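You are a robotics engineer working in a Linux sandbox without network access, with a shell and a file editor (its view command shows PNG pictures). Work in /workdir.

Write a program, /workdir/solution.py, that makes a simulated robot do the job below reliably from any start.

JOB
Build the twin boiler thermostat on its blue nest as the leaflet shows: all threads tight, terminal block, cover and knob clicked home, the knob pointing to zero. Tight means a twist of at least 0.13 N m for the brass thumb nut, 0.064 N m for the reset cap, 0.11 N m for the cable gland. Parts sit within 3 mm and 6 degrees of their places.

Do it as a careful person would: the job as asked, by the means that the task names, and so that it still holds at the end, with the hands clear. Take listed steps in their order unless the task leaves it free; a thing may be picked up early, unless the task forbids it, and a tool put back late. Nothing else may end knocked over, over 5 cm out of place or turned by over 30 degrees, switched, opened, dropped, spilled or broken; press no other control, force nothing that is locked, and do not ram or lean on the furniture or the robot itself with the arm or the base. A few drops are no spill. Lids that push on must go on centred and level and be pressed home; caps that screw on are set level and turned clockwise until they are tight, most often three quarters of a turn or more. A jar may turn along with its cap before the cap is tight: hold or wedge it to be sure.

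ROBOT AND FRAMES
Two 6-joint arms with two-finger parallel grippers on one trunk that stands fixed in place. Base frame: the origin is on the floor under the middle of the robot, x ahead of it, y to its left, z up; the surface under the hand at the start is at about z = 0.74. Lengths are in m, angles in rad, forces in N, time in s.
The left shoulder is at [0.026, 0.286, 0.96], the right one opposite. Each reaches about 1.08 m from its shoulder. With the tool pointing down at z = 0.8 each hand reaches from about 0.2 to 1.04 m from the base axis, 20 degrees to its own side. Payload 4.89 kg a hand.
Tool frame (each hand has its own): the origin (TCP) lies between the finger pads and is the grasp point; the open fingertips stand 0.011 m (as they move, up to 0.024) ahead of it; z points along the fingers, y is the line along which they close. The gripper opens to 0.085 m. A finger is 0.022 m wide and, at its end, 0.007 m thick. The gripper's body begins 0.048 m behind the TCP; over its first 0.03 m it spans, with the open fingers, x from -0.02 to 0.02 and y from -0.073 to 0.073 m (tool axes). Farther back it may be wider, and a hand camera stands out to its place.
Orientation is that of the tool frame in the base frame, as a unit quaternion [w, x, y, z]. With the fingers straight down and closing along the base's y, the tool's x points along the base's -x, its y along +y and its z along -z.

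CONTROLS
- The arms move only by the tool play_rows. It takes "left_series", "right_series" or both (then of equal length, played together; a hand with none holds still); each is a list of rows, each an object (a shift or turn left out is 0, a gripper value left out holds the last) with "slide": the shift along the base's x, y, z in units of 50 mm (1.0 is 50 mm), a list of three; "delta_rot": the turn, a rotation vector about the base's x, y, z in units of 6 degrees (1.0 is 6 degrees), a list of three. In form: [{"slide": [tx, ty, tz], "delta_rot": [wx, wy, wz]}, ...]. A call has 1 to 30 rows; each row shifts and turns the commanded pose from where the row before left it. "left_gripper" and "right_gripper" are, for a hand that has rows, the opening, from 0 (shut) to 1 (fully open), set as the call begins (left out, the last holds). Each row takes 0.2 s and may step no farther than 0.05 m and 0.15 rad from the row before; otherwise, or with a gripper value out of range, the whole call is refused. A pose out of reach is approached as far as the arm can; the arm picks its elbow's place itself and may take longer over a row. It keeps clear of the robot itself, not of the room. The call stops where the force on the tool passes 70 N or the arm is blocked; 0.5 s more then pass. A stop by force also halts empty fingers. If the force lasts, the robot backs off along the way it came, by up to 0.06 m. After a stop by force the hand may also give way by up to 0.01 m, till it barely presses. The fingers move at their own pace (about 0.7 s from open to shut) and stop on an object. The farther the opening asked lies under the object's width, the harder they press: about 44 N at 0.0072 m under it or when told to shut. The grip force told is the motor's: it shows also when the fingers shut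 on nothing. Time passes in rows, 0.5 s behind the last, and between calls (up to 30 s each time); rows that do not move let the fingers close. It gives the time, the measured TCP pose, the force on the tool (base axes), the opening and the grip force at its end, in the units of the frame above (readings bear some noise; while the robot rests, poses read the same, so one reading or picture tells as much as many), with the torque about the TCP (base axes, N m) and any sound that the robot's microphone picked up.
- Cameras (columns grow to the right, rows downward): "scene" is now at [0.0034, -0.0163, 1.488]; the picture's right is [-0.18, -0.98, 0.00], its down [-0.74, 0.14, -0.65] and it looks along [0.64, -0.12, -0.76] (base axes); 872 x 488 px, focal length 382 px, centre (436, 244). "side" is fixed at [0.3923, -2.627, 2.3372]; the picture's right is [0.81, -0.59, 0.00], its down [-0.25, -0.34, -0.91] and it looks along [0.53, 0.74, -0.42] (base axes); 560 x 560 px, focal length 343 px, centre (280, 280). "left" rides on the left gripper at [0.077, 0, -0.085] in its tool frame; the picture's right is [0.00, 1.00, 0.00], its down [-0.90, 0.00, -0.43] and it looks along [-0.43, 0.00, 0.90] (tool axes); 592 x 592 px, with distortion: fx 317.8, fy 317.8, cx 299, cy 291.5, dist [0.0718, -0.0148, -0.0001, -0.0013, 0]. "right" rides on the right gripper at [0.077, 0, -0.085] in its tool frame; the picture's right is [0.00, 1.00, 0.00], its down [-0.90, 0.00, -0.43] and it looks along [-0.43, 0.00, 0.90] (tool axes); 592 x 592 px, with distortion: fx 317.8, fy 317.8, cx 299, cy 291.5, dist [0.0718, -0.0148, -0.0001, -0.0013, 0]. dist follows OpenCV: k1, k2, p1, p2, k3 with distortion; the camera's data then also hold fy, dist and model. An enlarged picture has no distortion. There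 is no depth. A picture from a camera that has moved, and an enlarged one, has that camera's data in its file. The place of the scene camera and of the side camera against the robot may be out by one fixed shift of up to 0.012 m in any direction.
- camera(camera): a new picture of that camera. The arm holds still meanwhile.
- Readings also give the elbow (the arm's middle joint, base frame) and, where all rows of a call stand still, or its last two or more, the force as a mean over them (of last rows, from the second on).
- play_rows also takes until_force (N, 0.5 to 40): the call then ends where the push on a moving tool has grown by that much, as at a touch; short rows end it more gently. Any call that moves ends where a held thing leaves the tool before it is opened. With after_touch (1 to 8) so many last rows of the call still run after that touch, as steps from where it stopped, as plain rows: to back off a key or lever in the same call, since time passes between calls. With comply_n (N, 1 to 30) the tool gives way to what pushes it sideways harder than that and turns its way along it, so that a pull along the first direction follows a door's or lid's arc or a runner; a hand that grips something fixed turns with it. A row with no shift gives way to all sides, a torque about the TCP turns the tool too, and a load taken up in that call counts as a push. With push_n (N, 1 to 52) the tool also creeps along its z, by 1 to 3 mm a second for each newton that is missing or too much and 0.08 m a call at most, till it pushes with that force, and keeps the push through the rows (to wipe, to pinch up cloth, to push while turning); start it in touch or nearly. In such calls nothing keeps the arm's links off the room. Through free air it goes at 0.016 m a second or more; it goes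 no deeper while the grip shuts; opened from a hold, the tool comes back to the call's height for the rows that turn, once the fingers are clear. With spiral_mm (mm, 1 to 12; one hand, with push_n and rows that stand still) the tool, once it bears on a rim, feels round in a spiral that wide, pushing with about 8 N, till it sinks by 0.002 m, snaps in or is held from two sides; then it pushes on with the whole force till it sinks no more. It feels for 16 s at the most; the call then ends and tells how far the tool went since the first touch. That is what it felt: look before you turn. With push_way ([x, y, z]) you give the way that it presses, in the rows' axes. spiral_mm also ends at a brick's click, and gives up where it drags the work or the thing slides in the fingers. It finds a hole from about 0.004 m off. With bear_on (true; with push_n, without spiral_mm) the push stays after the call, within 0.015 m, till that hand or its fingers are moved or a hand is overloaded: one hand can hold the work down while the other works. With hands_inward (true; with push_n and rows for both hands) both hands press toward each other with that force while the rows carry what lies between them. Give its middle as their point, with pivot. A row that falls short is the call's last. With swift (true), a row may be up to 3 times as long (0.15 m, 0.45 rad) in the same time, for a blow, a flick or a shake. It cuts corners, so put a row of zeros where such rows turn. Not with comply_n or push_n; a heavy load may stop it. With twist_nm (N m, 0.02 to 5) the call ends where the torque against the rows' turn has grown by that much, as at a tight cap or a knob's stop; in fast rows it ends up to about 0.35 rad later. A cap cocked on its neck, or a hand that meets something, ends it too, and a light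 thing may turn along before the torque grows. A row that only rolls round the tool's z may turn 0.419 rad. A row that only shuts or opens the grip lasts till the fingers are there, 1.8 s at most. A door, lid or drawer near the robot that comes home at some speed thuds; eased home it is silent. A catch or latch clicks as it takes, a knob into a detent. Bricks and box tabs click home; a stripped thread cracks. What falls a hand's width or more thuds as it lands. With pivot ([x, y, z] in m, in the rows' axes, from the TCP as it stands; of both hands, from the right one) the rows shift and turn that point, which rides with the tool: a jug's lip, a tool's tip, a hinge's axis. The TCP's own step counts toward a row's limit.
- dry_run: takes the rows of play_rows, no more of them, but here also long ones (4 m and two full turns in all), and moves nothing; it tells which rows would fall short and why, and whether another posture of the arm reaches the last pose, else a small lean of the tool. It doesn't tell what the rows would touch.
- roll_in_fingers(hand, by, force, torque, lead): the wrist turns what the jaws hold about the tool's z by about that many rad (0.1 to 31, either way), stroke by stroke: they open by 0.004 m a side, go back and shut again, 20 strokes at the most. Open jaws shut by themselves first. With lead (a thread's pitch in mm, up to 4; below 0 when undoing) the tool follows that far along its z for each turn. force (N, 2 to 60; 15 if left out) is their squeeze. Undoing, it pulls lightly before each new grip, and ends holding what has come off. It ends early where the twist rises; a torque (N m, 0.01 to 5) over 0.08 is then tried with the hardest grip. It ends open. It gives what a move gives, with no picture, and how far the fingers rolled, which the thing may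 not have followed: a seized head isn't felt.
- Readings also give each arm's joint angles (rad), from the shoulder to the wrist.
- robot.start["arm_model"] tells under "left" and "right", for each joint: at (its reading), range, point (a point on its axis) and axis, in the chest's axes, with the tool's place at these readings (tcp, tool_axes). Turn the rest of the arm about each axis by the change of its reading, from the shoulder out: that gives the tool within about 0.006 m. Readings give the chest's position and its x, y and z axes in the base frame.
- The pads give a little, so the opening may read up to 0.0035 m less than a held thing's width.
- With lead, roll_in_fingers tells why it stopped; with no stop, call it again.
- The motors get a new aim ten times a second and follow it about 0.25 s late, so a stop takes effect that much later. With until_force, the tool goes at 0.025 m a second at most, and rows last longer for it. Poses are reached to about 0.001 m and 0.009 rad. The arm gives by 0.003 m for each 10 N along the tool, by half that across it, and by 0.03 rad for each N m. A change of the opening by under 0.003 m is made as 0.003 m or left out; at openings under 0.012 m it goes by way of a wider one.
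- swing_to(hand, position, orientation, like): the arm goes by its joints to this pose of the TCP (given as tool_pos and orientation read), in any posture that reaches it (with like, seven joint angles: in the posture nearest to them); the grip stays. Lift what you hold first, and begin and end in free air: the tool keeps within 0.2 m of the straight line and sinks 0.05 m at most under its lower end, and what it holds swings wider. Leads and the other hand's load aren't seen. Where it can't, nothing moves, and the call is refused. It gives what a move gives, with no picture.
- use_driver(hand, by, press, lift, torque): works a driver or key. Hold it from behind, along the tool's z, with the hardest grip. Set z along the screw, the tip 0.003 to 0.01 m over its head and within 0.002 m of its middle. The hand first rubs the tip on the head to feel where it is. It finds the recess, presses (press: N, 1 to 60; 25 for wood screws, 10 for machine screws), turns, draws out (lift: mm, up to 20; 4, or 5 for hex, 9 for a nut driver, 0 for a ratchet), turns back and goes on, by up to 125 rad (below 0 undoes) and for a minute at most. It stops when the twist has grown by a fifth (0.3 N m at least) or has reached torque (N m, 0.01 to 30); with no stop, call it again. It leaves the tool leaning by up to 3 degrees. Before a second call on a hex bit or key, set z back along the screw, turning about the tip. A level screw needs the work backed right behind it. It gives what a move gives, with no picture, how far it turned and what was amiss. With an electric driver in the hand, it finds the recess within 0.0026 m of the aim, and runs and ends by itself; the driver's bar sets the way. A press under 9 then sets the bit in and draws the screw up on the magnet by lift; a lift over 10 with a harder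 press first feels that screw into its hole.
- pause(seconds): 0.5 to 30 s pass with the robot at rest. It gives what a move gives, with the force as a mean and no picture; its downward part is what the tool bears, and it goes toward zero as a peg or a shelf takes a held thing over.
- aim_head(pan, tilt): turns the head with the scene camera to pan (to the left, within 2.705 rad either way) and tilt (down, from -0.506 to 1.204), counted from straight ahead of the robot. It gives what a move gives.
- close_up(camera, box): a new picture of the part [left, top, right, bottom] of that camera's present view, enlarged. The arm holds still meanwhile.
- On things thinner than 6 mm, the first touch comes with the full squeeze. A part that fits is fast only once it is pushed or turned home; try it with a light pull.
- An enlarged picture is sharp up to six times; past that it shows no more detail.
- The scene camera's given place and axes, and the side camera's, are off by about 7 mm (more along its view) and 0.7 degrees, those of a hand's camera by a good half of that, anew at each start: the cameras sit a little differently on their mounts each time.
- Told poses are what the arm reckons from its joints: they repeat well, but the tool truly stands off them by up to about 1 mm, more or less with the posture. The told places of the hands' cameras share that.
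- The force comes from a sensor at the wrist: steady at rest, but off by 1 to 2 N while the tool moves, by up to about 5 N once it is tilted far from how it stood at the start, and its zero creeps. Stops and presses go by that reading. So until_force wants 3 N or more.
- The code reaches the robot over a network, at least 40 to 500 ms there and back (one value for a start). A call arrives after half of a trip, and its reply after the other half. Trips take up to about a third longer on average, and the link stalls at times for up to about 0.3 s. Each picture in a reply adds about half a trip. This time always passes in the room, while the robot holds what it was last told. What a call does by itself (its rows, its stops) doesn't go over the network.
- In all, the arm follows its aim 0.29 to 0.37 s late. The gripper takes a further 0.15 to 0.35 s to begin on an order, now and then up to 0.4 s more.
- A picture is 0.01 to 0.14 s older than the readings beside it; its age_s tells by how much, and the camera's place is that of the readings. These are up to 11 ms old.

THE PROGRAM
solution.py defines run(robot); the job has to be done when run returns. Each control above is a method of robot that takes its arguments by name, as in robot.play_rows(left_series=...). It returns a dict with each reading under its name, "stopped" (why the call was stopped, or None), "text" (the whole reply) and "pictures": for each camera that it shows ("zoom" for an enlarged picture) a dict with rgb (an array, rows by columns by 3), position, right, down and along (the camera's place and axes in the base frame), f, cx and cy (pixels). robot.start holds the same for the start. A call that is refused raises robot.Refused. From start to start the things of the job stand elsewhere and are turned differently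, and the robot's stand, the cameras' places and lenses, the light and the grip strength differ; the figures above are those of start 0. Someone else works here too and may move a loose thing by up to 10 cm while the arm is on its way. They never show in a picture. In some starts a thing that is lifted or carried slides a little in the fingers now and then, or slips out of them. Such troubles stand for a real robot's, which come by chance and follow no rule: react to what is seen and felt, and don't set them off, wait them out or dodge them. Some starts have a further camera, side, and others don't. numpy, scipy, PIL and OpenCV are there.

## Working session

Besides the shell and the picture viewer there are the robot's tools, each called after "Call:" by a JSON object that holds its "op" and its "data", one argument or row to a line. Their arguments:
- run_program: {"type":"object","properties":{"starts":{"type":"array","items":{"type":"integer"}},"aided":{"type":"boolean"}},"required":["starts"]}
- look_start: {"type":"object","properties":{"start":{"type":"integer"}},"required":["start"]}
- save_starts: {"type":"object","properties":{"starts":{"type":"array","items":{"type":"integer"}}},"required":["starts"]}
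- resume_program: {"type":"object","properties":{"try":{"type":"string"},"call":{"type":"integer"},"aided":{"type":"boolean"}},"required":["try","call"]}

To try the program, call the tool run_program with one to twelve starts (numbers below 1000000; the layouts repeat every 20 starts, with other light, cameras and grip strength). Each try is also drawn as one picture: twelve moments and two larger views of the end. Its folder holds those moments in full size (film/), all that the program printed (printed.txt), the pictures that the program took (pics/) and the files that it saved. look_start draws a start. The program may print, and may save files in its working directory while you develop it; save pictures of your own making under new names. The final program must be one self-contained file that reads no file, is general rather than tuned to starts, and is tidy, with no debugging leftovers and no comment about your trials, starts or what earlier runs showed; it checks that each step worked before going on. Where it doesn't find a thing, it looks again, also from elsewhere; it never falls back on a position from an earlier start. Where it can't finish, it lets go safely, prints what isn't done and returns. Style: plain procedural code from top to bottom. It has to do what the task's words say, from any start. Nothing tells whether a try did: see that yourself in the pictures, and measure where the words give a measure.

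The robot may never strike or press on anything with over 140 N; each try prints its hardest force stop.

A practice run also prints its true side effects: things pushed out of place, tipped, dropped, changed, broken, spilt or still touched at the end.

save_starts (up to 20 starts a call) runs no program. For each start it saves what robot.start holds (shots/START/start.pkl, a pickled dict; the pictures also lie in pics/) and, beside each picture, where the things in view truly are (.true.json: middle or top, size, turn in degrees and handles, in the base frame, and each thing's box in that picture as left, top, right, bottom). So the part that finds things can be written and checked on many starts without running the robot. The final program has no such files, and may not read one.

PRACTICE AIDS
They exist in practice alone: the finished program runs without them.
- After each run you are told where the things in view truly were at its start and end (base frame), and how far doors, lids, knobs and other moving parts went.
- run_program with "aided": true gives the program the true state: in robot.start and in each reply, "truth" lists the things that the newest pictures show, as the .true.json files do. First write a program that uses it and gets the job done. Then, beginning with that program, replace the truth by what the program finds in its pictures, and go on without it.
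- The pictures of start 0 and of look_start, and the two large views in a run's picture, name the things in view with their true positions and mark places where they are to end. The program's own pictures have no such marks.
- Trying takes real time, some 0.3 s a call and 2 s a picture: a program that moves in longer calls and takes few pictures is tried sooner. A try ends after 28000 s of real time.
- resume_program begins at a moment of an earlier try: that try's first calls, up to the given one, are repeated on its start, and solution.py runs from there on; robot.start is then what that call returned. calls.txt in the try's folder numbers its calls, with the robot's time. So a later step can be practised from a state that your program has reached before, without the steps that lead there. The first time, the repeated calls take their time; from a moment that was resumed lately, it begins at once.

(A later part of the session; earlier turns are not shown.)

```bash
cd /workdir; cat src/70_handle.py src/80_job.py
```

```text
# ---------------------------------------------------------------- taking a part


def part_picture(hand, kind, pose, margin=6 * MM):
    return picture_of(hand, apply(pose, kind.model.corners), margin)


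def picture_in_hand(part):
    """A picture of the held part, as taken in the frame of the tool."""
    view = part_picture(part.hand, part.kind, tool(part.hand) @ part.in_hand)
    return SimpleNamespace(**{**vars(view), 'told': CAMERA_MOUNT, 'blockers': [(view.blockers[0][0], np.eye(4))]})


def traced(part, view):
    """The held part's model with the edges that this picture shows on it in place of its own, or the model if they are few."""
    model, local = part.kind.model, inverse(eye_pose(view)) @ part.in_hand
    eye, tensor = inverse(local)[:3, 3], gradients(view.rgb, 1.5)
    samples = np.concatenate([model.skin[dot(model.normals, eye - model.skin) > 0], model.points[facing_edges(model, eye)]])
    samples = apply(local, samples[unblocked(view, model, part.in_hand, samples, [])])
    if len(samples) < 20:
        return model
    strength = np.sqrt(tensor[..., 2])
    rows, columns = np.nonzero(strength > 10)
    slope = np.arctan2(tensor[rows, columns, 1], tensor[rows, columns, 0]) / 2
    uv, normals = np.column_stack([columns, rows]), np.column_stack([np.cos(slope), np.sin(slope)])
    beside = [strength[tuple(np.clip(np.round(uv + side * normals), 0, len(strength) - 1).astype(int).T[::-1])] for side in (-1, 1)]
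    distance, nearest = cKDTree(pixels(view, samples)).query(uv)
    depth = samples[nearest, 2:]
    points = apply(inverse(local), np.column_stack([(uv - view.centre) / view.f, np.ones(len(uv))]) * depth)
    keep = np.flatnonzero((strength[rows, columns] >= np.maximum(*beside)) & (distance * depth[:, 0] / view.f < 0.7 * model.step)
                          & (np.abs(apply(part.in_hand, points)[:, 1]) < (part.width / 2 - 1) * MM))
    keep = keep[::len(keep) // 600 + 1]
    if len(keep) < 60:
        return model
    return SimpleNamespace(**{
        **vars(model), 'points': points[keep], 'tangents': np.cross(UP, normals[keep] @ np.eye(2, 3)) @ local[:3, :3],
        'faces': np.tile(unit(eye - points[keep])[:, None], (1, 2, 1)), 'sharp': np.ones(len(keep), bool),
        'weights': np.full(len(keep), 0.5), 'radii': 0 * model.radii, 'templates': {}})


def holding(part):
    return -4 < finger_gap(part.hand) - part.width < 1.5


def look_in_hand(part):
    """Measure how far the held part has slid between the fingers since the last look; None if it isn't there."""
    if not holding(part):
        return None
    view, pads = picture_in_hand(part), at(z=fingertip(part.width) - 3)
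    pitches = np.arange(-12, 13) * np.clip(1.5 * MM / part.kind.model.radius, 0.02, 0.06)
    poses = [pads @ frame(turn([0, pitch, 0])) @ inverse(pads) @ part.in_hand for pitch in pitches]
    shifts = np.array([(x, 0, z) for x in range(-12, 13) for z in range(-8, 15)]) * MM
    slid, slid_score = fit_pose(part.trace, ranked(part.trace, poses, [view], MM, shifts)[0], [view], 2 * MM,
                                [0.004, 0.0005, 0.004, 0.005, 0.1, 0.01])
    pose, score = fit_pose(part.trace, part.in_hand, [view], 0.7 * MM, [0.001, 0.0005, 0.0005, 0.005, 0.02, 0.01])
    if slid_score > score + 0.04:
        pose, score = slid, slid_score
    if score < 0.33:
        return None
    slide = apart(part.kind, pose, part.in_hand)
    if slide > 0.6 * MM:
        part.in_hand = pose
        part.trace = traced(part, view)
    return slide


def clear_pose(hand, pose, way, gap, least=0.03):
    """The nearest pose along way at which the hand is above everything, or None if the arm doesn't get there."""
    poses = np.array([shifted(pose, way * k) for k in np.arange(least, 0.3, 0.005)])
    lifts = lift_needed(hand, poses, hand_points(hand, gap), skylines(obstacles(), 0.02), 0.02, cell.table + LOWEST_FLIGHT)
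    good = np.flatnonzero((lifts == 0) & posture(hand, poses)[1])
    return poses[good[0]] if len(good) else None


def feel_to(hand, goal, force=6.0, step=0.005):
    """Go straight to goal unless something is met. Tells whether nothing was."""
    return move(hand, goal, step, until_force=force)


def withdraw(hand, way, distance, first=0.0):
    """Back a hand away, slowly at first unless a longer first step is given."""
    start = tool(hand)
    steps = np.concatenate([[0.003, 0.008, 0.017], np.arange(0.03, distance, 0.02), [distance]])
    return play(hand, [shifted(start, way * k) for k in steps[(steps >= first) & (steps <= distance)]])


def close_in(part, plan, grip, views):
    """Bring the open fingers around a part, with a last look on the way, and close them. Tells whether they hold it."""
    hand, back, before = plan.hand, -plan.take[:3, 2], part.pose
    if not move(hand, shifted(before @ grip, back * 0.05), 0.025) or not feel_to(hand, shifted(before @ grip, back * 0.015)):
        return False
    last = part_picture(hand, part.kind, part.pose)
    if not relocate(part, [last], 1.4 * MM, 0.33) or not relocate(part, [*views, last], 1.4 * MM, 0.33):
        return False
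    if not feel_to(hand, part.pose @ grip, step=0.004):
        return False
    set_gap(hand, 0)
    return holding(part)


def take(part, plan):
    """Look at a part, grip it as planned and lift it. Tells whether it is in the hand."""
    kind, hand, gap, back = part.kind, plan.hand, plan.width + 6, -plan.take[:3, 2]
    grip, planned, part.hand, part.width = inverse(part.pose) @ plan.take, part.pose, hand, plan.width
    entry = clear_pose(hand, plan.take, back, gap, 0.06)
    if entry is None or not travel(hand, entry, gap):
        part.shunned.append((hand, plan.take))
        return False
    views = [part_picture(hand, kind, part.pose, 10 * MM)]
    flips = [*kind.flips[1:] * (not kind.round), *[UPSIDE_DOWN] * part.tumbled]
    if not relocate(part, views, 3 * MM, 0.35 if part.misses else 0.52, [flip for flip in flips if flip.any()]):
        lose(part)
        return False
    if apart(kind, planned, part.pose) > 3 * MM:
        return False
    if not close_in(part, plan, grip, views):
        set_gap(hand, gap)
        withdraw(hand, back, max((entry - tool(hand))[:3, 3] @ back, 0.02))
        part.shunned.append((hand, plan.take))
        lose(part)
        return False
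    cell.held, part.in_hand = part, inverse(tool(hand)) @ part.pose
    part.base, part.shunned, part.misses, part.stuck, part.touched = None, [], 0, 0, cell.reading['t']
    view = picture_in_hand(part)
    part.in_hand, _ = refit(kind, part.in_hand, [view], 2.5 * MM, [0.0005, 0.002, 0.0002, 0.01, 0.01, 0.05])
    part.trace = traced(part, view)
    return withdraw(hand, plan.way, 0.07 if plan.way[2] > 0.99 else 0.12)


# ---------------------------------------------------------------- making a part fast

ROLL_LIMIT = 2.85


def wrist_roll(hand):
    return posture(hand, tool(hand)[None])[0][0, 5]


def wrist_twist(hand):
    """The torque against a clockwise turn about the tool's z."""
    return -tool(hand)[:3, 2] @ cell.reading[hand + '_wrist_torque']


def spin(hand, by, rest=0, **options):
    """Roll the tool about its z, then let it rest for so many rows. Gives the turns that it made."""
    start, before, count = tool(hand), wrist_roll(hand), int(abs(by) / 0.41) + 1
    play(hand, [start @ at(yaw=by * min(k + 1, count) / count) for k in range(count + rest)], **options)
    return (wrist_roll(hand) - before) / (2 * np.pi)


def regrip(part, roll, place):
    """Open the fingers, roll them round the part and grip it again with the tool at place. Gives the twist while open."""
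    hand = part.hand
    set_gap(hand, part.width + 5.5)
    spin(hand, roll - wrist_roll(hand))
    idle = wrist_twist(hand)
    play(hand, [frame(tool(hand)[:3, :3], place)] * 3, part.width - 8)
    return idle


def tighten(part, place, least):
    """Turn the part on in small steps until the twist is well over least, unless it turns freely. Gives the highest twist."""
    idle, highest = regrip(part, min(wrist_roll(part.hand), 1.0), place), 0.0
    for step in range(26):
        spin(part.hand, 0.06, rest=2)
        highest = max(highest, wrist_twist(part.hand) - idle)
        if highest > least + 0.045 or step > 7 and highest < 0.05:
            break
    return highest


def screw_down(part):
    """Turn the held part down its thread, stroke by stroke, and tighten it. If that fails, take it off again and say so."""
    hand, (turns, pitch, least) = part.hand, THREADS[part.kind.name]
    start, turned = tool(hand)[:3, 3], 0.0
    for _ in range(2 * turns + 2):
        turned += spin(hand, ROLL_LIMIT - wrist_roll(hand), twist_nm=0.09)
        place = start - min(turned, turns) * pitch * MM * UP
        if cell.reading['stopped'] or turned > turns:
            highest = tighten(part, place - 1.5 * MM * UP * (part.kind.name == 'nut'), least)
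            if highest > 0.6 * least and turned > 0.6 * turns:
                highest = highest if highest > 1.1 * least else tighten(part, place - 2.5 * MM * UP, least)
                cell.doubts += [f'a {part.kind.name} took a twist of only {highest:.3f} N m'] * int(highest < least)
                return True
            if highest > least:
                break
        regrip(part, -ROLL_LIMIT, place)
        if not holding(part):
            return False
    order('roll_in_fingers', hand=hand, by=-min(2 * np.pi * (turned + 1), 31), force=40, lead=-pitch)
    set_gap(hand, 0)
    return False


def clicked():
    return any('snap' in sound or 'click' in sound for sound in cell.sounds)


def press_on(part, place):
    """Press on top of a part that is not held, with the fingers shut."""
    hand, top = part.hand, part.pose[2, 3] + (71.2 * MM if part.kind.name == 'cover' else part.kind.model.high[2])
    touch = frame(tool(hand)[:3, :3], (*place[:2], top + fingertip(0) * MM))
    if travel(hand, shifted(touch, 0.03 * UP), 0) and not feel_to(hand, shifted(touch, -0.004 * UP), step=0.004):
        play(hand, [tool(hand)] * 12, push_n=50)
    withdraw(hand, UP, 0.07, 0.03)


# ---------------------------------------------------------------- putting a part down


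def base_picture(hand, part, wanted):
    """A picture of what lies around the place where a part is wanted."""
    reach = 0.8 * min(part.kind.model.radius + 0.04, 0.1)
    corners = reach * np.array(list(product((-1, 1), (-1, 1), (0,)))) @ cell.nest[:3, :3].T
    return picture_of(hand, apply(wanted, part.kind.model.middle) + corners, 0.01)


def lookout(part, wanted, things):
    """A pose above the place where the held part is wanted from which the camera sees past the part."""
    points = points_near(things, wanted[:3, 3], part.kind.model.radius + 0.03)[::20]
    for side in (0, 0.05, -0.05, 0.09, -0.09, 0.13, -0.13, 0):
        pose = clear_pose(part.hand, wanted @ inverse(part.in_hand) @ frame(pos=(0, side, 0)), UP, part.width)
        if pose is not None:
            back = inverse(pose @ part.in_hand)
            if not len(points) or hidden(part.kind.model, apply(back, points), apply(back @ pose, CAMERA_MOUNT[:3, 3])).mean() < 0.3:
                break
    return pose


def hover_height(model, pose, things):
    """How far above this pose a part is still 5 mm from the things that it goes onto."""
    points = points_near(things, apply(pose, model.middle), model.radius + 0.1)
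    for height in np.arange(0.1, 0.008, -0.001):
        if clearance(model, apply(inverse(shifted(pose, height * UP)), points), 6 * MM).min(initial=1) < 5 * MM:
            return height + MM
    return 0.008


def bring(part, plan):
    """Carry the held part to just above its place and line it up. Gives the pose that it is to have there, or None."""
    hand, wanted, things = part.hand, plan.wanted, base_things(plan.target.base)
    pose = lookout(part, wanted, things)
    if pose is None or not travel(hand, pose):
        return None
    views, height = [], hover_height(part.kind.model, wanted, things)
    for closer in (True, False):
        slide = look_in_hand(part)
        if slide is None:
            return None
        if slide > 1.5 * MM and plan.target.seat and part.slides < 2:
            part.slides += 1
            return None
        if things:
            views.append(base_picture(hand, part, wanted))
            motion, _ = fit_group(things, frame(pos=plan.wanted[:3, 3]), views, 2.5 * MM, [0.002, 0.002, 0.0001, 0.0005, 0.0005, 0.01])
            wanted = motion @ plan.wanted
        goal = shifted(wanted @ inverse(part.in_hand), height * UP)
        if closer and not (travel(hand, shifted(goal, 0.015 * UP)) and feel_to(hand, goal)):
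            return None
    return wanted if move(hand, goal) else None


def height_over(part, wanted):
    return (tool(part.hand)[2, 3] - (wanted @ inverse(part.in_hand))[2, 3]) / MM


def insert(part, wanted, plan):
    """Let the held part down into its place, feeling for the way in if it catches. Tells whether it went in."""
    hand, name = part.hand, part.kind.name if plan.target.seat else None
    proud = THREADS[name][0] * THREADS[name][1] if name in THREADS else CLICKS.get(name, 0)
    feel_to(hand, shifted(wanted @ inverse(part.in_hand), -(0.007 + plan.target.drop) * UP), 8 if plan.target.base else 4, 0.0035)
    if not plan.target.base or not holding(part):
        return holding(part) and height_over(part, wanted) < 6
    if height_over(part, wanted) > proud + (1.3 if name in ('bezel', 'gland') else 2.2) or part.jams:
        play(hand, [tool(hand)] * 3, push_n=10, spiral_mm=4, push_way=[0, 0, -1])
    return holding(part) and height_over(part, wanted) < proud + 2.5


def let_go(part):
    """Open the fingers and draw them away from the part."""
    hand, pressing = part.hand, abs(cell.reading[part.hand + '_ft_force'][2]) > 6
    part.pose, cell.held = tool(hand) @ part.in_hand, None
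    set_gap(hand, part.width + 6)
    withdraw(hand, -tool(hand)[:3, 2], 0.07, 0.03 if pressing else 0)


def stayed(part, wanted):
    """Look whether a part that was let go lies where it was wanted; if not, it counts as lost."""
    for again in (False, True):
        part.pose = wanted
        views = pictures_around(apply(wanted, part.kind.model.middle), max(part.kind.model.radius, 0.05)) if again \
            else [part_picture(part.hand, part.kind, wanted, 10 * MM)]
        if relocate(part, views, 3 * MM, 0.33 if again else 0.45) and apart(part.kind, part.pose, wanted) < (3 + again) * MM:
            return True
    part.tumbled = True
    lose(part)
    return False


def put(part, plan):
    """Set the held part down as planned, make it fast if this is its seat, and look whether it stayed there."""
    hand, name = part.hand, part.kind.name if plan.target.seat else None
    for _ in range(2):
        wanted, cell.sounds = bring(part, plan), []
        if wanted is None:
            return False
        if insert(part, wanted, plan):
            break
        part.jams += 1
        withdraw(hand, UP, 0.03 + max(part.kind.model.high[2], 0.01))
    else:
        return False
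    if name in THREADS and not screw_down(part):
        part.jams += 1
        withdraw(hand, UP, 0.05)
        return False
    if name in CLICKS:
        play(hand, [tool(hand)] * 10, push_n=35)
    let_go(part)
    part.base = plan.target.base
    if name in CLICKS and not clicked():
        press_on(part, apply(wanted, [-12 * MM * (name == 'cover'), 0, 0]))
    if not stayed(part, shifted(wanted, -plan.target.drop * UP)):
        return False
    if name in CLICKS and not clicked():
        part.presses += 1
        if part.presses < 2:
            return False
        cell.doubts.append(f'the {name} was not heard to click')
    if plan.target.seat:
        part.pose, part.seated = plan.wanted, True
    return True


def set_aside(part):
    """Free the hand of a part that could not be put where it was wanted, or note that it has fallen."""
    hand = part.hand
    set_gap(hand, 0)
    plan = holding(part) and plan_for_held(part, obstacles())
    if plan:
        put(part, plan)
    if cell.held is None:
        return
    if finger_gap(hand) > 2:
        for spot in free_spots(obstacles()):
            goal = frame(tool(hand)[:3, :3], spot)
            above = clear_pose(hand, goal, UP, part.width)
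            if above is not None and travel(hand, above):
                feel_to(hand, goal, 5)
                break
    let_go(part)
    part.tumbled = True
    lose(part)


# ---------------------------------------------------------------- the job


def move_away(part, place):
    """A move that takes a part into a holder, or else onto the bench away from place; or None."""
    things = obstacles(part)
    stops = [stop for stop in resting_stops(part.kind, things) if np.linalg.norm((stop.pose[:3, 3] - place)[:2]) > 0.14]
    for goals in ([stop for stop in stops if stop.base], [stop for stop in stops if not stop.base]):
        plan = plan_move(part, goals, things) if goals else None
        if plan:
            return plan
    return None


def next_move(parts, seat):
    """The part to move next, and how: first what lies on the nest, then one of these parts, else what hems them in."""
    for other in loose_parts():
        plan = not any(other is part for part in parts[:1]) and on_nest(other) and move_away(other, cell.nest[:3, 3])
        if plan:
            return other, plan
    for part in parts:
        plan = plan_move(part, [stop_at(seat, 'nest', True)], obstacles(part))
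        if plan:
            return part, plan
    points = apply(parts[0].pose, parts[0].kind.model.cloud[::5])
    others = [other for other in loose_parts() if other is not parts[0]]
    gaps = [clearance(other.kind.model, apply(inverse(other.pose), points), 0.07).min() for other in others]
    for i in np.argsort(gaps)[:np.sum(np.array(gaps) < 0.07)]:
        plan = move_away(others[i], points.mean(axis=0))
        if plan:
            return others[i], plan
    return None, None


def build_in(kind, seat):
    """Do one step of the leaflet. Tells whether a part of this kind now sits in that seat."""
    wanted, searches = [part for part in cell.parts if part.kind is kind and not part.seated], 0
    for _ in range(20):
        for part in cell.parts:
            if part.pose is None and part.near is not None:
                look_for(part)
        parts = sorted([part for part in wanted if part.pose is not None], key=lambda part: (part.base is None, -part.touched))
        part, plan = next_move(parts, seat) if parts else (None, None)
        if plan is None:
            searches += 1
            if searches > 3:
                return False
            if parts:
                parts[0].stuck += 1
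                lose(parts[0])
            look_for((parts or wanted)[0])
        elif take(part, plan) and put(part, plan) and part.seated:
            return True
        if cell.held is not None:
            set_aside(cell.held)
    return False


def run(robot):
    cell.robot, cell.reading, done = robot, dict(robot.start), 0
    try:
        if not survey_bench():
            print('The nest was not found.')
        while cell.parts and done < len(STEPS) and build_in(KINDS[STEPS[done][0]], cell.nest @ ON_NEST @ STEPS[done][1]):
            done += 1
    except robot.Refused as refusal:
        print('The robot refused a call:', refusal)
        if cell.held is not None:
            set_aside(cell.held)
    travel(cell.working, park_pose(cell.working))
    if done < len(STEPS):
        print('Not done:', ', '.join(name for name, _ in STEPS[done:]))
    for doubt in cell.doubts:
        print('Not sure to be done:', doubt)
    if done == len(STEPS) and not cell.doubts:
        print('The thermostat is built.')
```

```bash
cd /workdir; cat dev/harness.py; cat dev/inhand.py; cat dev/mock.py; cat dev/mockall.sh dev/env.py dev/vw.py dev/noplan.py dev/build.sh
```

```text
# ================================================================ DEV HARNESS
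import os, sys, pickle, time, glob
sys.path.insert(0,'/workdir/dev')
np.set_printoptions(precision=2,suppress=True,linewidth=170)
_src=open('/workdir/dev/env.py').read(); exec(_src[_src.index('def overlay'):_src.index('def rectify')])
H=SimpleNamespace(cmd={},n=0,t=0,log=open('log.txt','w'),pic=0,start=int(os.getcwd().split('start')[-1].split('_')[0]),t0=time.time(),last=None)
os.makedirs('ov',exist_ok=True); os.makedirs('vw',exist_ok=True)
_print=print
def print(*a,**k):
    _print(*a,**k); _print(*a,file=H.log,flush=True)
def log(*a): _print(*a,file=H.log,flush=True)
_order=order
def order(name,**a):
    hh=a.get('hand') or a.get('camera') or ('left' if 'left_series' in a else 'right')
    raw=lambda:frame(Rotation.from_quat(np.roll(cell.reading[hh+'_orientation'],-1)).as_matrix(),cell.reading[hh+'_tool_pos'])
    if hh in SIDE and hh not in H.cmd: H.cmd[hh]=raw()
    r=_order(name,**a); err=''
    if hh in SIDE:
        for row in a.get(hh+'_series',[]): H.cmd[hh]=frame(turn(np.radians(6*np.array(row.get('delta_rot',[0,0,0.]))))@H.cmd[hh][:3,:3],H.cmd[hh][:3,3]+.05*np.array(row.get('slide',[0,0,0.])))
        err=f"e{(raw()-H.cmd[hh])[:3,3]*1000}{np.degrees(rotvec(raw()[:3,:3]@H.cmd[hh][:3,:3].T))}"
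        if r['stopped'] or 'push_n' in a or name=='roll_in_fingers' or np.linalg.norm((raw()-H.cmd[hh])[:3,3])>.005: H.cmd[hh]=raw(); err+='!'
        if name=='close_up': log('      pic',err)
    H.n+=1; H.t=r.get('t',H.t); H.last=r
    if name!='close_up':
        h=a.get('hand') or ('left' if 'left_series' in a else 'right')
        rest={k:(len(v) if k.endswith('series') else round(v,3) if isinstance(v,float) else v) for k,v in a.items()}
        extra={k:v for k,v in r.items() if not k.startswith(('left','right','chest','head','pictures','text','truth')) and k!='t' and v}
        p=apply(inverse(cell.nest),tool(h)[:3,3])*1000 if cell.nest is not None else 0
        log(f"    #{H.n} {H.t:.1f} {name} {rest} -> {p} F{np.array(r[h+'_ft_force']).round(1)} Tz{r[h+'_wrist_torque'][2]:.3f} gap{finger_gap(h):.1f} g{r[h+'_gripper_force']:.0f} {err}",{k:str(v)[:90] for k,v in extra.items()} or '')
        if name!='play_rows' or 'push_n' in a or 'twist_nm' in a or 'ound' in r['text'] or ('!' in err and not r['stopped']): log('       |',' / '.join(l for l in r['text'].split('\n') if not l.startswith(('left_','right_','chest','head','t:','truth')))[:700])
    return r
MODELS={id(k.model):n for n,k in KINDS.items()}; MODELS.update({id(m):n for n,(m,_) in FIXTURES.items()})
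def delta(new,old,model):
    d=(apply(new,model.middle)-apply(old,model.middle))*1000; return f"d{d} r{np.degrees(rotvec(new[:3,:3]@old[:3,:3].T))}"
def snap(tag,view,items,others=()):
    im=overlay(view,items,None,420,others,k=1,rad=9); cv2.putText(im,f'{H.n} {tag}',(3,14),0,.5,(0,255,255),1,cv2.LINE_AA)
    H.pic+=1; cv2.imwrite(f'ov/{H.n:04d}_{H.pic:04d}_{tag.split()[0]}.jpg',im,[cv2.IMWRITE_JPEG_QUALITY,85])
def dump(tag,**kw):
    def enc(x):
        if isinstance(x,SimpleNamespace) and hasattr(x,'rgb'):
            return dict(view=1,png=cv2.imencode('.jpg',x.rgb[...,::-1],[cv2.IMWRITE_JPEG_QUALITY,97,cv2.IMWRITE_JPEG_SAMPLING_FACTOR,cv2.IMWRITE_JPEG_SAMPLING_FACTOR_444])[1],f=x.f,centre=x.centre,told=x.told,camera=x.camera,blockers=enc(x.blockers),tool=getattr(x,'tool',None),gap=finger_gap(x.camera) if x.camera in SIDE else 0)
        if isinstance(x,SimpleNamespace) and hasattr(x,'slabs'): return ('model',MODELS.get(id(x),'leaflet' if x is LEAFLET else 'panel' if x is BACK_PANEL else 'room' if x is LEAFLET_ROOM else 'gripper'))
        if isinstance(x,(list,tuple)): return [enc(y) for y in x]
        return x
    pickle.dump(dict({k:enc(v) for k,v in kw.items()},mount=dict(MOUNT_ERROR),cream=dict(CREAM),nest=cell.nest),open(f'vw/{H.n:04d}_{H.pic:04d}_{tag}.pkl','wb'))
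def where(kind,pose):
    q=inverse(cell.nest)@pose; return f"{(apply(q,kind.model.middle)*1000).round(0)} up{q[2,:3].round(2)}"
def stamp(): return f"[{H.n} t{H.t:.0f} r{time.time()-H.t0:.0f}]"
def wrap():
    def deco(g):
        name=g.__name__[2:]; f=globals()[name]
        def w(*a,**k): return g(f,*a,**k)
        globals()[name]=w
    return deco
def caller(k=3): return sys._getframe(k).f_code.co_name
def parts_state(): return [{**{k:v for k,v in vars(p).items() if k!='trace'},'kind':p.kind.name} for p in cell.parts]
H.quiet=False
@wrap()
def w_refit(f,kind,pose,views,reach,spread,others=()):
    new,s=f(kind,pose,views,reach,spread,others); ride=views[-1].told is CAMERA_MOUNT
    log(f"      fit {kind.name}{' in hand' if ride else ''} v{len(views)} {delta(new,pose,kind.model)} s{s:.2f}"+(f" at {apply(new,kind.model.middle)*1000}" if ride else ''))
    if not H.quiet:
        snap(f"{kind.name}{' hand' if ride else ''} {s:.2f}",views[-1],[(kind.model,new)],others); dump(kind.name,views=views,pose=pose,new=new,others=others,ride=ride)
    return new,s
@wrap()
def w_fit_group(f,things,pivot,views,reach,spread,others=()):
    m,s=f(things,pivot,views,reach,spread,others)
    if caller()!='fit_pose':
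        log(f"      group v{len(views)} d{(apply(m,pivot[:3,3])-pivot[:3,3])*1000} r{np.degrees(rotvec(m[:3,:3]))} s{s:.2f}")
        snap(f'group {s:.2f}',views[-1],[(a,m@b) for a,b in things]); dump('group',views=views,things=things,pivot=pivot,motion=m)
    elif caller(4)=='look_in_hand': H.scores.append(s)
    return m,s
@wrap()
def w_picture_in_hand(f,part):
    H.view=f(part); return H.view
@wrap()
def w_look_in_hand(f,part):
    H.scores=[]; old,trace=part.in_hand,part.trace; H.view=None; s=f(part)
    msg=f"      in hand {part.kind.name} slide {s if s is None else round(s*1000,2)} scores {np.array(H.scores)} {delta(part.in_hand,old,part.kind.model)} n{len(trace.points)}{'' if trace is not part.kind.model else ' MODEL'} gap{finger_gap(part.hand):.1f}"
    (print if s is None or s>.6*MM else log)(msg)
    if H.view is not None: snap(f'trace {part.kind.name} {s}',H.view,[(trace,part.in_hand)]); dump('trace',views=[H.view],kind=part.kind.name,old=old,new=part.in_hand,width=part.width)
    return s
@wrap()
def w_plan_move(f,part,goals,things):
    t=time.time(); m=f(part,goals,things)
    tl=lambda T:f"{np.degrees(np.arccos(min(1,-T[2,2]))):.0f}"
    if m is None: print(' ',stamp(),'NO PLAN',part.kind.name,where(part.kind,part.pose),f'{time.time()-t:.0f}s'); dump('noplan',parts=parts_state(),leaflet=cell.walls[0][1],index=[p is part for p in cell.parts].index(True))
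    else: print(f"  {stamp()} {part.kind.name} {where(part.kind,part.pose)} {m.hand} w{m.width:.0f} z{apply(inverse(part.pose)@m.take,[0,0,fingertip(m.width)*MM])[2]*1000:.1f} {tl(m.take)}>{tl(m.leave)} way{m.way[2]:.1f} to {'SEAT' if m.target.seat else m.target.base or where(part.kind,m.target.pose)} {time.time()-t:.0f}s")
    return m
@wrap()
def w_take(f,part,plan):
    r=f(part,plan)
    if not r: print('   ',stamp(),'TAKE FAILED',part.kind.name,'lost' if part.pose is None else 'held' if cell.held else 'replan')
    return r
@wrap()
def w_put(f,part,plan):
    r=f(part,plan)
    if not r: print('   ',stamp(),'PUT FAILED',part.kind.name,'lost' if part.pose is None else 'held' if cell.held else 'down')
    return r
@wrap()
def w_height_over(f,part,wanted):
    h=f(part,wanted); H.heights.append(round(h,2)); return h
@wrap()
def w_insert(f,part,wanted,plan):
    H.heights=[]; n=H.n; r=f(part,wanted,plan); off=(tool(part.hand)@part.in_hand-wanted)[:2,3]*1000
    (log if r and H.n-n<2 and not plan.target.seat else print)(f"      insert {part.kind.name} {r} h{list(dict.fromkeys(map(float,H.heights)))} off{off} calls{H.n-n}"); return r
@wrap()
def w_tighten(f,part,place,least):
    n=H.n; r=f(part,place,least); print(f"      tighten {part.kind.name} {r:.3f} calls{H.n-n}"); return r
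@wrap()
def w_spin(f,hand,by,rest=0,**k):
    r=f(hand,by,rest,**k)
    if 'twist_nm' in k: H.turned=getattr(H,'turned',0)+r
    return r
@wrap()
def w_screw_down(f,part):
    H.turned=0; r=f(part); print(f"      screw {part.kind.name} {r} turned {H.turned:.2f}"); return r
@wrap()
def w_stayed(f,part,wanted):
    r=f(part,wanted); (log if r else print)(f"      stayed {part.kind.name} {r}",delta(part.pose,wanted,part.kind.model) if r else '',[s for s in cell.sounds if s]); return r
@wrap()
def w_search(f,kind,views,low,high,known,anyhow=False):
    t=time.time(); r=f(kind,views,low,high,known,anyhow)
    (log if r and not H.surveyed and r.edges>.5 else print)(f"      search {kind.name}{' anyhow' if anyhow else ''} {time.time()-t:.0f}s",f"e{r.edges:.2f} c{r.colours:.2f} {where(kind,r.pose)}" if r else None)
    if r:
        m=kind.model; v=max(views_of(m,r.pose,views),key=lambda v:len(sampled_skin(v,m,r.pose,known)[0])/len(m.skin)+share_in_view(v,m,r.pose))
        H.pic+=1; cv2.imwrite(f'ov/{H.n:04d}_{H.pic:04d}_search.jpg',overlay(v,[(m,r.pose)],1.3,420,known,rad=9),[cv2.IMWRITE_JPEG_QUALITY,85])
    return r
H.surveyed=False
@wrap()
def w_take_stock(f,views,low,high,wanted=None):
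    dump('stock',views=views,low=low,high=high,parts=parts_state(),leaflet=cell.walls[0][1],wanted=wanted and wanted.kind.name,offset=dict(cell.offset))
    before=[p.pose for p in cell.parts]; H.quiet=True; f(views,low,high,wanted); H.quiet=False
    for p,b in zip(cell.parts,before):
        if b is not None and (p.pose is None or apart(p.kind,p.pose,b)>2*MM): print('      stock:',p.kind.name,'was',where(p.kind,b),'now',p.pose is not None and where(p.kind,p.pose))
@wrap()
def w_look_for(f,part):
    print('   ',stamp(),'LOOK FOR',part.kind.name,part.near if part.near is None else (apply(inverse(cell.nest),part.near)*1000).round(),'tumbled'*part.tumbled); f(part)
    print('   ',stamp(),'->',part.pose is not None and where(part.kind,part.pose))
@wrap()
def w_set_aside(f,part):
    print('   ',stamp(),'SET ASIDE',part.kind.name,f'gap{finger_gap(part.hand):.1f}'); f(part)
@wrap()
def w_press_on(f,part,place):
    print('   ',stamp(),'PRESS ON',part.kind.name); f(part,place)
@wrap()
def w_calibrate(f,hand,views):
    r=f(hand,views); print('calibrate',hand,len(views),f'{r[1]:.2f}',MOUNT_ERROR[hand][:3,3]*1000,np.degrees(rotvec(MOUNT_ERROR[hand][:3,:3]))); return r
@wrap()
def w_next_move(f,parts,seat):
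    checkpoint()
    if H.t>H.limit or os.path.exists('/workdir/STOP'): raise SystemExit('time guard')
    return f(parts,seat)
H.limit=2600
def checkpoint():
    st={k:v for k,v in vars(cell).items() if k not in('robot','parts','walls','fixtures','reading')}
    st['parts']=parts_state(); st['leaflet']=cell.walls[0][1]
    os.makedirs('/workdir/keep/ck',exist_ok=True); pickle.dump((st,dict(MOUNT_ERROR),dict(CREAM),H.n),open(f'/workdir/keep/ck/{H.start}_{H.t:.2f}.pkl','wb'))
    log(f'CHECKPOINT call {H.n} t {H.t:.2f}')
def restore(robot):
    H.t=robot.start['t']
    if H.t==0: return False
    f=min(glob.glob(f'/workdir/keep/ck/{H.start}_*.pkl'),key=lambda f:abs(float(f.split('_')[-1][:-4])-H.t)); print('restore',f,H.t)
    st,m,c,H.n=pickle.load(open(f,'rb')); MOUNT_ERROR.update(m); CREAM.update(c); lf=st.pop('leaflet'); parts=st.pop('parts'); vars(cell).update(st); set_nest(cell.nest)
    cell.walls=[(LEAFLET,lf),(BACK_PANEL,cell.nest)]; cell.parts=[SimpleNamespace(**{**vars(new_part(None)),**p,'kind':KINDS[p['kind']]}) for p in parts]
    return True
def rss():
    import resource; return resource.getrusage(resource.RUSAGE_SELF).ru_maxrss//1024
@wrap()
def w_survey_bench(f):
    r=restore(cell.robot) or f(); H.skip=sum(p.seated for p in cell.parts); H.surveyed=True
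    print(stamp(),'surveyed',r,'missing',[p.kind.name for p in cell.parts if p.pose is None],'rss',rss(),'nest',cell.nest[:3,3],np.degrees(rotvec(cell.nest[:3,:3]))[2].round(1)); return r
@wrap()
def w_build_in(f,kind,seat):
    if H.skip: H.skip-=1; return True
    for _ in range(2):
        try: return f(kind,seat)
        except Exception:
            import traceback; print('EXCEPTION',traceback.format_exc())
            if cell.held is not None: set_aside(cell.held)
    return False
@wrap()
def w_run(f,robot):
    try: f(robot)
    except SystemExit as e: print('ABORT',e)
    print(stamp(),'end rss',rss())
exec(open('/workdir/dev/vw.py').read())
SHINY=('steel','copper','brass')
def traced2(part, view):
    model, local = part.kind.model, inverse(eye_pose(view)) @ part.in_hand
    eye, tensor = inverse(local)[:3, 3], gradients(view.rgb, 1.5)
    own = facing_edges(model, eye); own = own[unblocked(view, model, part.in_hand, model.points[own], [])]
    skin = np.flatnonzero(dot(model.normals, eye - model.skin) > 0); skin = skin[unblocked(view, model, part.in_hand, model.skin[skin], [])]
    if len(skin) < 20: return model
    samples = apply(local, model.skin[skin])
    strength = np.sqrt(tensor[..., 2])
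    rows, columns = np.nonzero(strength > 10)
    slope = np.arctan2(tensor[rows, columns, 1], tensor[rows, columns, 0]) / 2
    uv, normals = np.column_stack([columns, rows]), np.column_stack([np.cos(slope), np.sin(slope)])
    beside = [strength[tuple(np.clip(np.round(uv + side * normals), 0, len(strength) - 1).astype(int).T[::-1])] for side in (-1, 1)]
    distance, nearest = cKDTree(pixels(view, samples)).query(uv)
    depth = samples[nearest, 2:]
    points = apply(inverse(local), np.column_stack([(uv - view.centre) / view.f, np.ones(len(uv))]) * depth)
    keep = np.flatnonzero((strength[rows, columns] >= np.maximum(*beside)) & (distance * depth[:, 0] / view.f < 0.9 * model.step)
                          & (np.abs(apply(part.in_hand, points)[:, 1]) < (part.width / 2 - 1) * MM) & ~np.isin(model.colours[skin[nearest]], SHINY))
    w = depth[keep,0]/view.f/model.step
    k=len(keep) // 600 + 1; keep = keep[::k]; w=w[::k]*k
    tangents=np.cross(UP, normals[keep] @ np.eye(2, 3)) @ local[:3, :3]
    P=np.concatenate([model.points[own],points[keep]])
    return SimpleNamespace(**{**vars(model), 'points': P, 'tangents': np.concatenate([model.tangents[own],tangents]),
        'faces': np.tile(unit(eye - P)[:, None], (1, 2, 1)), 'sharp': np.ones(len(P), bool),
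        'weights': np.concatenate([model.weights[own],w]), 'radii': 0 * model.radii, 'templates': {}})
def measure(part,trace,view,down,start):
    pads = at(z=fingertip(part.width) - 3); model=part.kind.model
    side=np.cross([0,1,0],down)
    arm=np.linalg.norm(apply(start,model.corners)-pads[:3,3],axis=1).max()
    pitches=np.sinh(np.arange(-14,15)/8)*8*np.clip(1.0*MM/arm,.012,.04)
    poses=[frame(turn([0,pitch,0]),pads[:3,3]+(a*down+b*side)*MM)@inverse(pads)@start for pitch in pitches for a in np.arange(-4,7.1,1) for b in (-2,-1,0,1,2)]
    tried=[start]
    for p in ranked(trace,poses,[view],.7*MM)[:60]:
        if len(tried)<4 and all(apart(part.kind,p,q)>1.5*MM for q in tried): tried.append(p)
    fits=[]
    for p in tried:
        m,s=fit_group([(trace,p)],pads,[view],(.7 if p is start else 1.4)*MM,[.0007,.0004,.0007,.01,.03,.01]); q=m@p
        sh=(q@inverse(start)@pads-pads)[:3,3]/MM
        fits.append((s-.04*(p is not start)-.004*np.linalg.norm(sh)-.01*abs(sh@side),s,q,sh))
    b=max(fits,key=lambda f:f[0])
    return b[2],b[1],fits[0][1],b[3]
def desc(part,q,start):
    pads = at(z=fingertip(part.width) - 3); sh=(q@inverse(start)@pads-pads)[:3,3]/MM
    return f"({sh[0]:4.1f},{sh[2]:4.1f},{np.degrees(rotvec(q[:3,:3]@start[:3,:3].T))[1]:5.1f})"
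if __name__=='__main__':
  np.set_printoptions(precision=1); rng=np.random.default_rng(0); out=[]
  for run in sys.argv[2:]:
    ref=None
    for f in files(run):
        nm=f.split('_')[-1][:-4]
        if nm not in KINDS and nm!='trace': continue
        d=pickle.load(open(f,'rb'))
        if nm in KINDS and not d['ride']: continue
        d=loadvw(f)
        if nm in KINDS: ref=d; part=None; continue
        first=part is None
        if part is None:
            part=SimpleNamespace(kind=KINDS[d.kind],in_hand=ref.new,width=d.width)
            if d.kind=='sensor': part.in_hand=refit(part.kind,part.in_hand,ref.views,1.4*MM,[0.0005, 0.002, 0.0002, 0.01, 0.01, 0.05])[0]
            T={'m':part.kind.model,'t':traced(part,ref.views[0]),'c':traced2(part,ref.views[0])}
        v=d.views[0]; down=unit(-(ref.views[0].tool[2,:3]+v.tool[2,:3])*[1,0,1]); s=f"{run[-2:]} {d.n:4d} {d.kind:8s}"; row=dict(run=run,n=d.n,kind=d.kind)
        pads = at(z=fingertip(part.width) - 3)
        fake=inverse(frame(turn([0,rng.normal()*.08,0]),pads[:3,3]+down*rng.uniform(1,4)*MM)@inverse(pads))@part.in_hand
        for k,t in T.items():
            q,s1,s0,sh=measure(part,t,v,down,part.in_hand); s+=f" | {k} {s0:.2f} {s1:.2f} {desc(part,q,part.in_hand)}"; row[k]=(apart(part.kind,q,part.in_hand)/MM,s0,s1)
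            if first: row[k+'f']=apart(part.kind,measure(part,t,v,down,fake)[0],part.in_hand)/MM
        row['s']=s; out.append(row)
  pickle.dump(out,open(sys.argv[1],'wb'))
"""logic smoke test: kinematic fake robot, vision stubbed, random failures"""
exec(open('/workdir/dev/env.py').read())
import random,collections
L=int(sys.argv[1]); P=float(sys.argv[2]); random.seed(int(sys.argv[3]) if len(sys.argv)>3 else 0)
bad=lambda k=1:random.random()<P*k
class R:
    class Refused(Exception): pass
    def __init__(s):
        s.start=pickle.load(open(f'/workdir/shots/{L}/start.pkl','rb')); s.t=0; s.n=0; s.turned=0
        s.T={h:frame(Rotation.from_quat(np.roll(s.start[h+'_orientation'],-1)).as_matrix(),s.start[h+'_tool_pos']) for h in SIDE}; s.gap={h:.085 for h in SIDE}
    def rep(s,stopped=None,tq=0,**k):
        s.n+=1; r=dict(stopped=stopped,t=s.t,pictures={},**k)
        for h in SIDE: r.update({h+'_tool_pos':s.T[h][:3,3].tolist(),h+'_orientation':np.roll(Rotation.from_matrix(s.T[h][:3,:3]).as_quat(),1).tolist(),h+'_finger_gap':s.gap[h],h+'_ft_force':[0,0,0],h+'_wrist_torque':[0,0,tq]})
        return r
    def play_rows(s,**a):
        h='left' if 'left_series' in a else 'right'; rows=a[h+'_series']; assert 1<=len(rows)<=30; st=None; s.t+=.7+.2*len(rows); json.dumps(a)
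        if h+'_gripper' in a:
            g=a[h+'_gripper']*.085; p=cell.held or s.part
            s.gap[h]=g if p is None or g>p.width*MM else 0 if s.gap[h]==0 or bad(.3) and not cell.held else p.width*MM
        for r in rows:
            d=np.array(r['slide'])*.05; w=np.radians(6*np.array(r['delta_rot'])); roll=np.linalg.norm(np.cross(w,s.T[h][:3,2]))<1e-3 and np.linalg.norm(d)<1e-6
            assert np.linalg.norm(d)<=.05 and np.linalg.norm(w)<=(.419 if roll else .15),(d,w)
            s.T[h]=frame(turn(w)@s.T[h][:3,:3],s.T[h][:3,3]+d)
            if 'twist_nm' in a:
                s.turned+=np.linalg.norm(w)
                if s.turned>THREADS[cell.held.kind.name][0]*6.28 or bad(.02): st='twist'; break
        if cell.held is None: s.turned=0
        if 'until_force' in a and sys._getframe(5).f_code.co_name in('insert','press_on'):
            s.T[h][2,3]+=.007+(.008 if bad(2) else 0); st='force'
        elif 'until_force' in a and bad(.2): st='force'
        if cell.held and 'until_force' not in a and len(rows)>4 and 'twist_nm' not in a and bad(.1): s.gap[h]=0; st='left the tool'; print('   DROP')
        if 'spiral_mm' in a and bad(5): s.T[h][2,3]-=.008
        return s.rep(st,.2 if cell.held and s.gap[h]<(cell.held.width+1)*MM and (s.turned>THREADS.get(cell.held.kind.name,(99,))[0]*6.28 or bad(.1)) else 0,**({'heard':'snap'} if 'push_n' in a and not bad(4) else {}))
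    def roll_in_fingers(s,**a): json.dumps(a); assert abs(a['by'])<=31; print('   undo',a); s.turned=0; return s.rep()
    def close_up(s,camera,box):
        s.t+=.3; E=s.T[camera]@CAMERA_MOUNT; json.dumps(box); assert min(box)>=0 and max(box)<=592
        r=s.rep(); r['pictures']={'zoom':dict(rgb=np.zeros((8,8,3),np.uint8),position=E[:3,3],right=E[:3,0],down=E[:3,1],along=E[:3,2],f=600,cx=4,cy=4)}; return r
robot=R(); robot.part=None
if os.path.exists(f'/workdir/keep/survey/state{L}.pkl'):
    _d=pickle.load(open(f'/workdir/keep/survey/state{L}.pkl','rb')); lf,found,N=_d['leaflet'],_d['parts'],_d['nest']; cal={h:(0,N) for h in SIDE}
else: cal=pickle.load(open(f'/workdir/keep/survey/cal{L}.pkl','rb')); lf,found=pickle.load(open(f'/workdir/keep/survey/found{L}.pkl','rb'))
calibrate=lambda h,v:(print('cal',h,len(v)) or cal[h][1],.7); balance=lambda h,v:0; find_leaflet=lambda v:lf; find_nest=lambda v:cal['right'][1]
fit_pose_real=fit_pose
def refit(kind,pose,views,*a): return pose,(.2 if bad(.5) else .8)
colour_score=lambda *a:1; traced=lambda p,v:None; views_of=lambda *a:[]
def look_in_hand(p): return None if not holding(p) or bad(.3) else .003 if bad() else 0
_fg=fit_group
def fit_group(things,*a): return _fg(things,*a) if not cell.parts else (np.eye(4),.8)
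def search(kind,views,low,high,known,anyhow=False):
    assert len(views)>=2,len(views)
    for n,p in found:
        if n==kind.name and overlap(kind.model,p,known)<.003 and not any(np.allclose(p[:2,3],q[:2,3],atol=.003) for m,q in known if m is kind.model):
            return SimpleNamespace(pose=p,edges=.7,score=1) if not bad() else None
_take=take
def take(part,plan):
    robot.part=part; r=_take(part,plan); print(f'[{robot.n} t{robot.t:.0f} r{time.time()-t0:.0f}]',part.kind.name,plan.hand,'->',plan.target.base,'ok' if r else 'TAKE FAILED',flush=True); return r
for _n in('set_aside','look_for','press_on','move_away','pictures_around','bench_pictures'):
    def _w(f,n):
        def g(*a): r=f(*a); print('   ',n,a[0].kind.name if a and hasattr(a[0],'kind') else '',len(r) if isinstance(r,list) else ''); return r
        return g
    globals()[_n]=_w(globals()[_n],_n)
_cp=clear_pose
def clear_pose(hand,pose,way,gap,least=.03):
    r=_cp(hand,pose,way,gap,least)
    if r is None and sys._getframe(1).f_code.co_name=='take':
        poses=np.array([shifted(pose,way*k) for k in np.arange(least,0.3,0.02)]); q,able,_=posture(hand,poses)
        print('    noentry way',way.round(2),'lifts',(1000*lift_needed(hand,poses,hand_points(hand,gap),skylines(obstacles(),0.02),0.02,cell.table+LOWEST_FLIGHT)).round(),'able',able*1,q[0].round(2),q[-1].round(2))
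    return r
_rt=route
def route(*a):
    r=_rt(*a)
    if r is None: print('    noroute',a[0],posture(a[0],np.array(a[1:3]))[0].round(2).tolist())
    return r
_nm=next_move
def next_move(parts,seat):
    r=_nm(parts,seat)
    if r[1] is None or r[0].kind is not parts[0].kind:
        f=f'/tmp/noplan{L}_{robot.n}.pkl'; print('    dump',f)
        pickle.dump(dict(parts=[{**{k:v for k,v in vars(p).items() if k!='trace'},'kind':p.kind.name} for p in cell.parts],leaflet=cell.walls[0][1],index=[p is parts[0] for p in cell.parts].index(True),nest=cell.nest),open(f,'wb'))
    return r
t0=time.time(); run(robot)
import resource; print('rss',resource.getrusage(0).ru_maxrss//1024)
#!/bin/bash
# mockall.sh P seed layouts...
cd /workdir; export OMP_NUM_THREADS=1 OPENBLAS_NUM_THREADS=1; P=$1; S=$2; shift; shift
printf '%s\n' "$@" | xargs -P2 -I{} sh -c "timeout 500 python3 dev/mock.py {} $P $S > /tmp/mk{}.txt 2>&1"
for L in "$@"; do echo "== $L: $(grep -c ' ok' /tmp/mk$L.txt) $(grep -v ' ok' /tmp/mk$L.txt | grep -v -e '^cal' -e bench_pic -e pictures_around| tr -s ' ' | tr '\n' ';' | cut -c1-600) || $(grep 'None ok' /tmp/mk$L.txt | awk '{print $4}' | tr '\n' ' ') $(grep ' ok' /tmp/mk$L.txt | tail -1)"; done
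"""dev: exec the source files into one namespace"""
import glob,sys,pickle,time,os,json
sys.path.insert(0,'/workdir/dev')
for _f in sorted(glob.glob('/workdir/src/*.py')): exec(compile(open(_f).read(),_f,'exec'))
np.set_printoptions(precision=3,suppress=True,linewidth=170)
from sheet import sheet
def overlay(view,items,crop=None,size=None,others=(),k=2,col=(255,0,255),rad=12):
    im=cv2.resize(view.rgb[...,::-1],None,fx=k,fy=k,interpolation=cv2.INTER_CUBIC); U=[np.zeros((0,2))]
    for model,pose in items:
        local=inverse(eye_pose(view))@pose
        ch=facing_edges(model,inverse(local)[:3,3]); ch=ch[unblocked(view,model,pose,model.points[ch],[o for o in items if o[1] is not pose]+list(others))]
        U.append((pixels(view,apply(local,model.points[ch]))+.5)*k-.5)
    U=np.concatenate(U)
    lo=np.zeros(2,int); hi=np.array(im.shape[1::-1])
    if crop and len(U):
        c=(U.min(0)+U.max(0))/2; r=min((U.max(0)-U.min(0)).max()/2*float(crop)*1.1+8,hi.min()/2); lo=np.clip(c-r,0,hi-2*r).astype(int); hi=lo+int(2*r)
    im=im[lo[1]:hi[1],lo[0]:hi[0]]; s=(size or 592)/im.shape[1]; im=cv2.resize(im,None,fx=s,fy=s,interpolation=cv2.INTER_AREA if s<1 else cv2.INTER_CUBIC)
    for u in (U-lo+.5)*s-.5: cv2.circle(im,tuple((u*16).round().astype(int).tolist()),rad,col,-1,cv2.LINE_AA,4)
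    return im
def rectify(view,pose,xr,yr,k,z=0):
    X,Y=np.meshgrid(np.arange(xr[0],xr[1],1/k),np.arange(yr[1],yr[0],-1/k)); P=np.stack([X,Y,X*0+z],-1)*MM
    return lookup(view.rgb,pixels(view,apply(inverse(eye_pose(view))@pose,P)))[...,::-1].copy()
def load_survey(s):
    d=pickle.load(open(f'/workdir/keep/survey/{s}.pkl','rb'))
    for i,v in enumerate(d['views']):
        v.rgb=cv2.imdecode(v.png,1)[...,::-1].copy(); v.i=i; v.whole=None
        if v.camera in SIDE: v.blockers=[(gripper_shape(round(v.gap),6),v.tool)]
    return d
def survey(L):
    d=load_survey(L); cal=pickle.load(open(f'/workdir/keep/survey/cal{L}.pkl','rb'))
    for h in cal: MOUNT_ERROR[h]=cal[h][0]
    N=cal['right'][1].copy(); N[:3,3]=(N[:3,3]+cal['left'][1][:3,3])/2; set_nest(N); cell.table=N[2,3]
    d['vs']=[v for v in d['views'] if v.tag in('survey','near')]
    for v in d['views']:
        if v.camera in SIDE: v.told=shifted(v.told,N[:3,3]-cal[v.camera][1][:3,3]); v.blockers=[(m,shifted(p,N[:3,3]-cal[v.camera][1][:3,3])) for m,p in v.blockers]
    d['truth']=json.load(open(f'/workdir/shots/{L}/pics/000_scene.true.json'))['things']
    return d
LAYOUTS=(0,1,2,3,4,5,6,7,8,9,12,16)
exec(open('/workdir/dev/env.py').read())
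def model_of(n): return KINDS[n].model if n in KINDS else FIXTURES[n][0] if n in FIXTURES else {'leaflet':LEAFLET,'panel':BACK_PANEL,'room':LEAFLET_ROOM}[n]
def loadvw(f):
    d=pickle.load(open(f,'rb')); MOUNT_ERROR.update(d['mount']); CREAM.update(d['cream']); set_nest(d['nest']); cell.table=d['nest'][2,3]
    def dec(x,gap=0):
        if isinstance(x,dict) and x.get('view'):
            v=SimpleNamespace(**x); v.rgb=cv2.imdecode(x['png'],1)[...,::-1].copy(); v.cache={}; v.whole=None; v.blockers=dec(x['blockers'],x['gap'])
            if np.allclose(v.told,CAMERA_MOUNT): v.told=CAMERA_MOUNT
            return v
        if isinstance(x,tuple) and x[0]=='model': return gripper_shape(round(gap),6) if x[1]=='gripper' else model_of(x[1])
        if isinstance(x,list): return [dec(y,gap) for y in x]
        return x
    out=SimpleNamespace(**{k:dec(v) for k,v in d.items()}); out.name=f.split('_')[-1][:-4]; out.n=int(os.path.basename(f)[:4]); out.f=f
    return out
def files(run,name='*'): return sorted(glob.glob(f'/workdir/runs/{run}*/vw/*_{name}.pkl'))
exec(open('/workdir/dev/world.py').read())
def load_state(f):
    d=pickle.load(open(f,'rb')); set_nest(d['nest']); cell.table=d['nest'][2,3]; cell.walls=[(LEAFLET,d['leaflet']),(BACK_PANEL,cell.nest)]
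    cell.parts=[SimpleNamespace(**{**vars(new_part(None)),**p,'kind':KINDS[p['kind']]}) for p in d['parts']]; return cell.parts[d['index']]
def name_of(p): return ([n for n,(m,q) in cell.fixtures.items() if q is p]+[q.kind.name for q in cell.parts if q.pose is p]+['wall'])[0]
_w=way_out
def way_out(kind,stop,tp,width,others):
    r=_w(kind,stop,tp,width,others)
    if r is None:
        around=[thing for thing in others if not any(thing[1] is pose for _, pose in base_things(stop.base))]
        swept=np.array([shifted(tp,UP*k) for k in np.arange(0.004,0.12,0.006)])
        print('    no way',stop.base,'slack' if stop.slack else '',tl(tp),'part:',[name_of(p) for m,p in around if not part_passes(kind.model,stop.pose,UP,[(m,p)],-stop.slack if stop.slack else 1.5*MM)],
              'hand:',[name_of(p) for m,p in others if room_for_gripper(swept,width+6,width+3,points_near([(m,p)],tp[:3,3],.25)).min()<=.5])
    return r
if __name__=='__main__':
  for f in sys.argv[1:]:
    part=load_state(f); kind=part.kind; g=grasps_of(kind); things=obstacles(part); maps=skylines(things,.005); print(f,kind.name,where(kind,part.pose),part.base)
    s=stop_at(part.pose); rate_stop(kind,g,s,things,maps); ok=np.isfinite(s.costs).any(axis=2); print('  source ok',ok.sum(1),'leans',np.unique(np.degrees(g.leans[ok.any(0)]).round()))
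    if not ok.any():
        for t in things:
            s=stop_at(part.pose); rest=[o for o in things if o is not t]; rate_stop(kind,g,s,rest,skylines(rest,.005))
            if np.isfinite(s.costs).any(): print('    free without',name_of(t[1]))
    seat=cell.nest@ON_NEST@STEPS[sum(p.seated for p in cell.parts)][1]
    s2=stop_at(seat,'nest',True); rate_stop(kind,g,s2,things,maps); oks=np.isfinite(s2.costs).any(axis=2); print('  seat ok',oks.sum(1),[np.unique(np.degrees(g.leans[o]).round()) for o in oks],'common',(ok&oks).sum(1))
    for r in resting_stops(kind,things)[:3]:
        rate_stop(kind,g,r,things,maps); ok2=np.isfinite(r.costs).any(axis=2); print('   ',r.base,ok2.sum(1),[np.unique(np.degrees(g.leans[o]).round()) for o in ok2],'common',(ok&ok2).sum(1),'with seat',(ok2&oks).sum(1))
    m=plan_move(part,[s2],things); print('  plan',m and (m.hand,m.target.base))
#!/bin/bash
# build.sh [main file] [extra python line]
cd /workdir; cat src/*.py > solution.py
if [ -n "$1" ]; then cat dev/harness.py dev/$1.py >> solution.py; echo "$2" >> solution.py; fi
python3 -m py_compile solution.py
```

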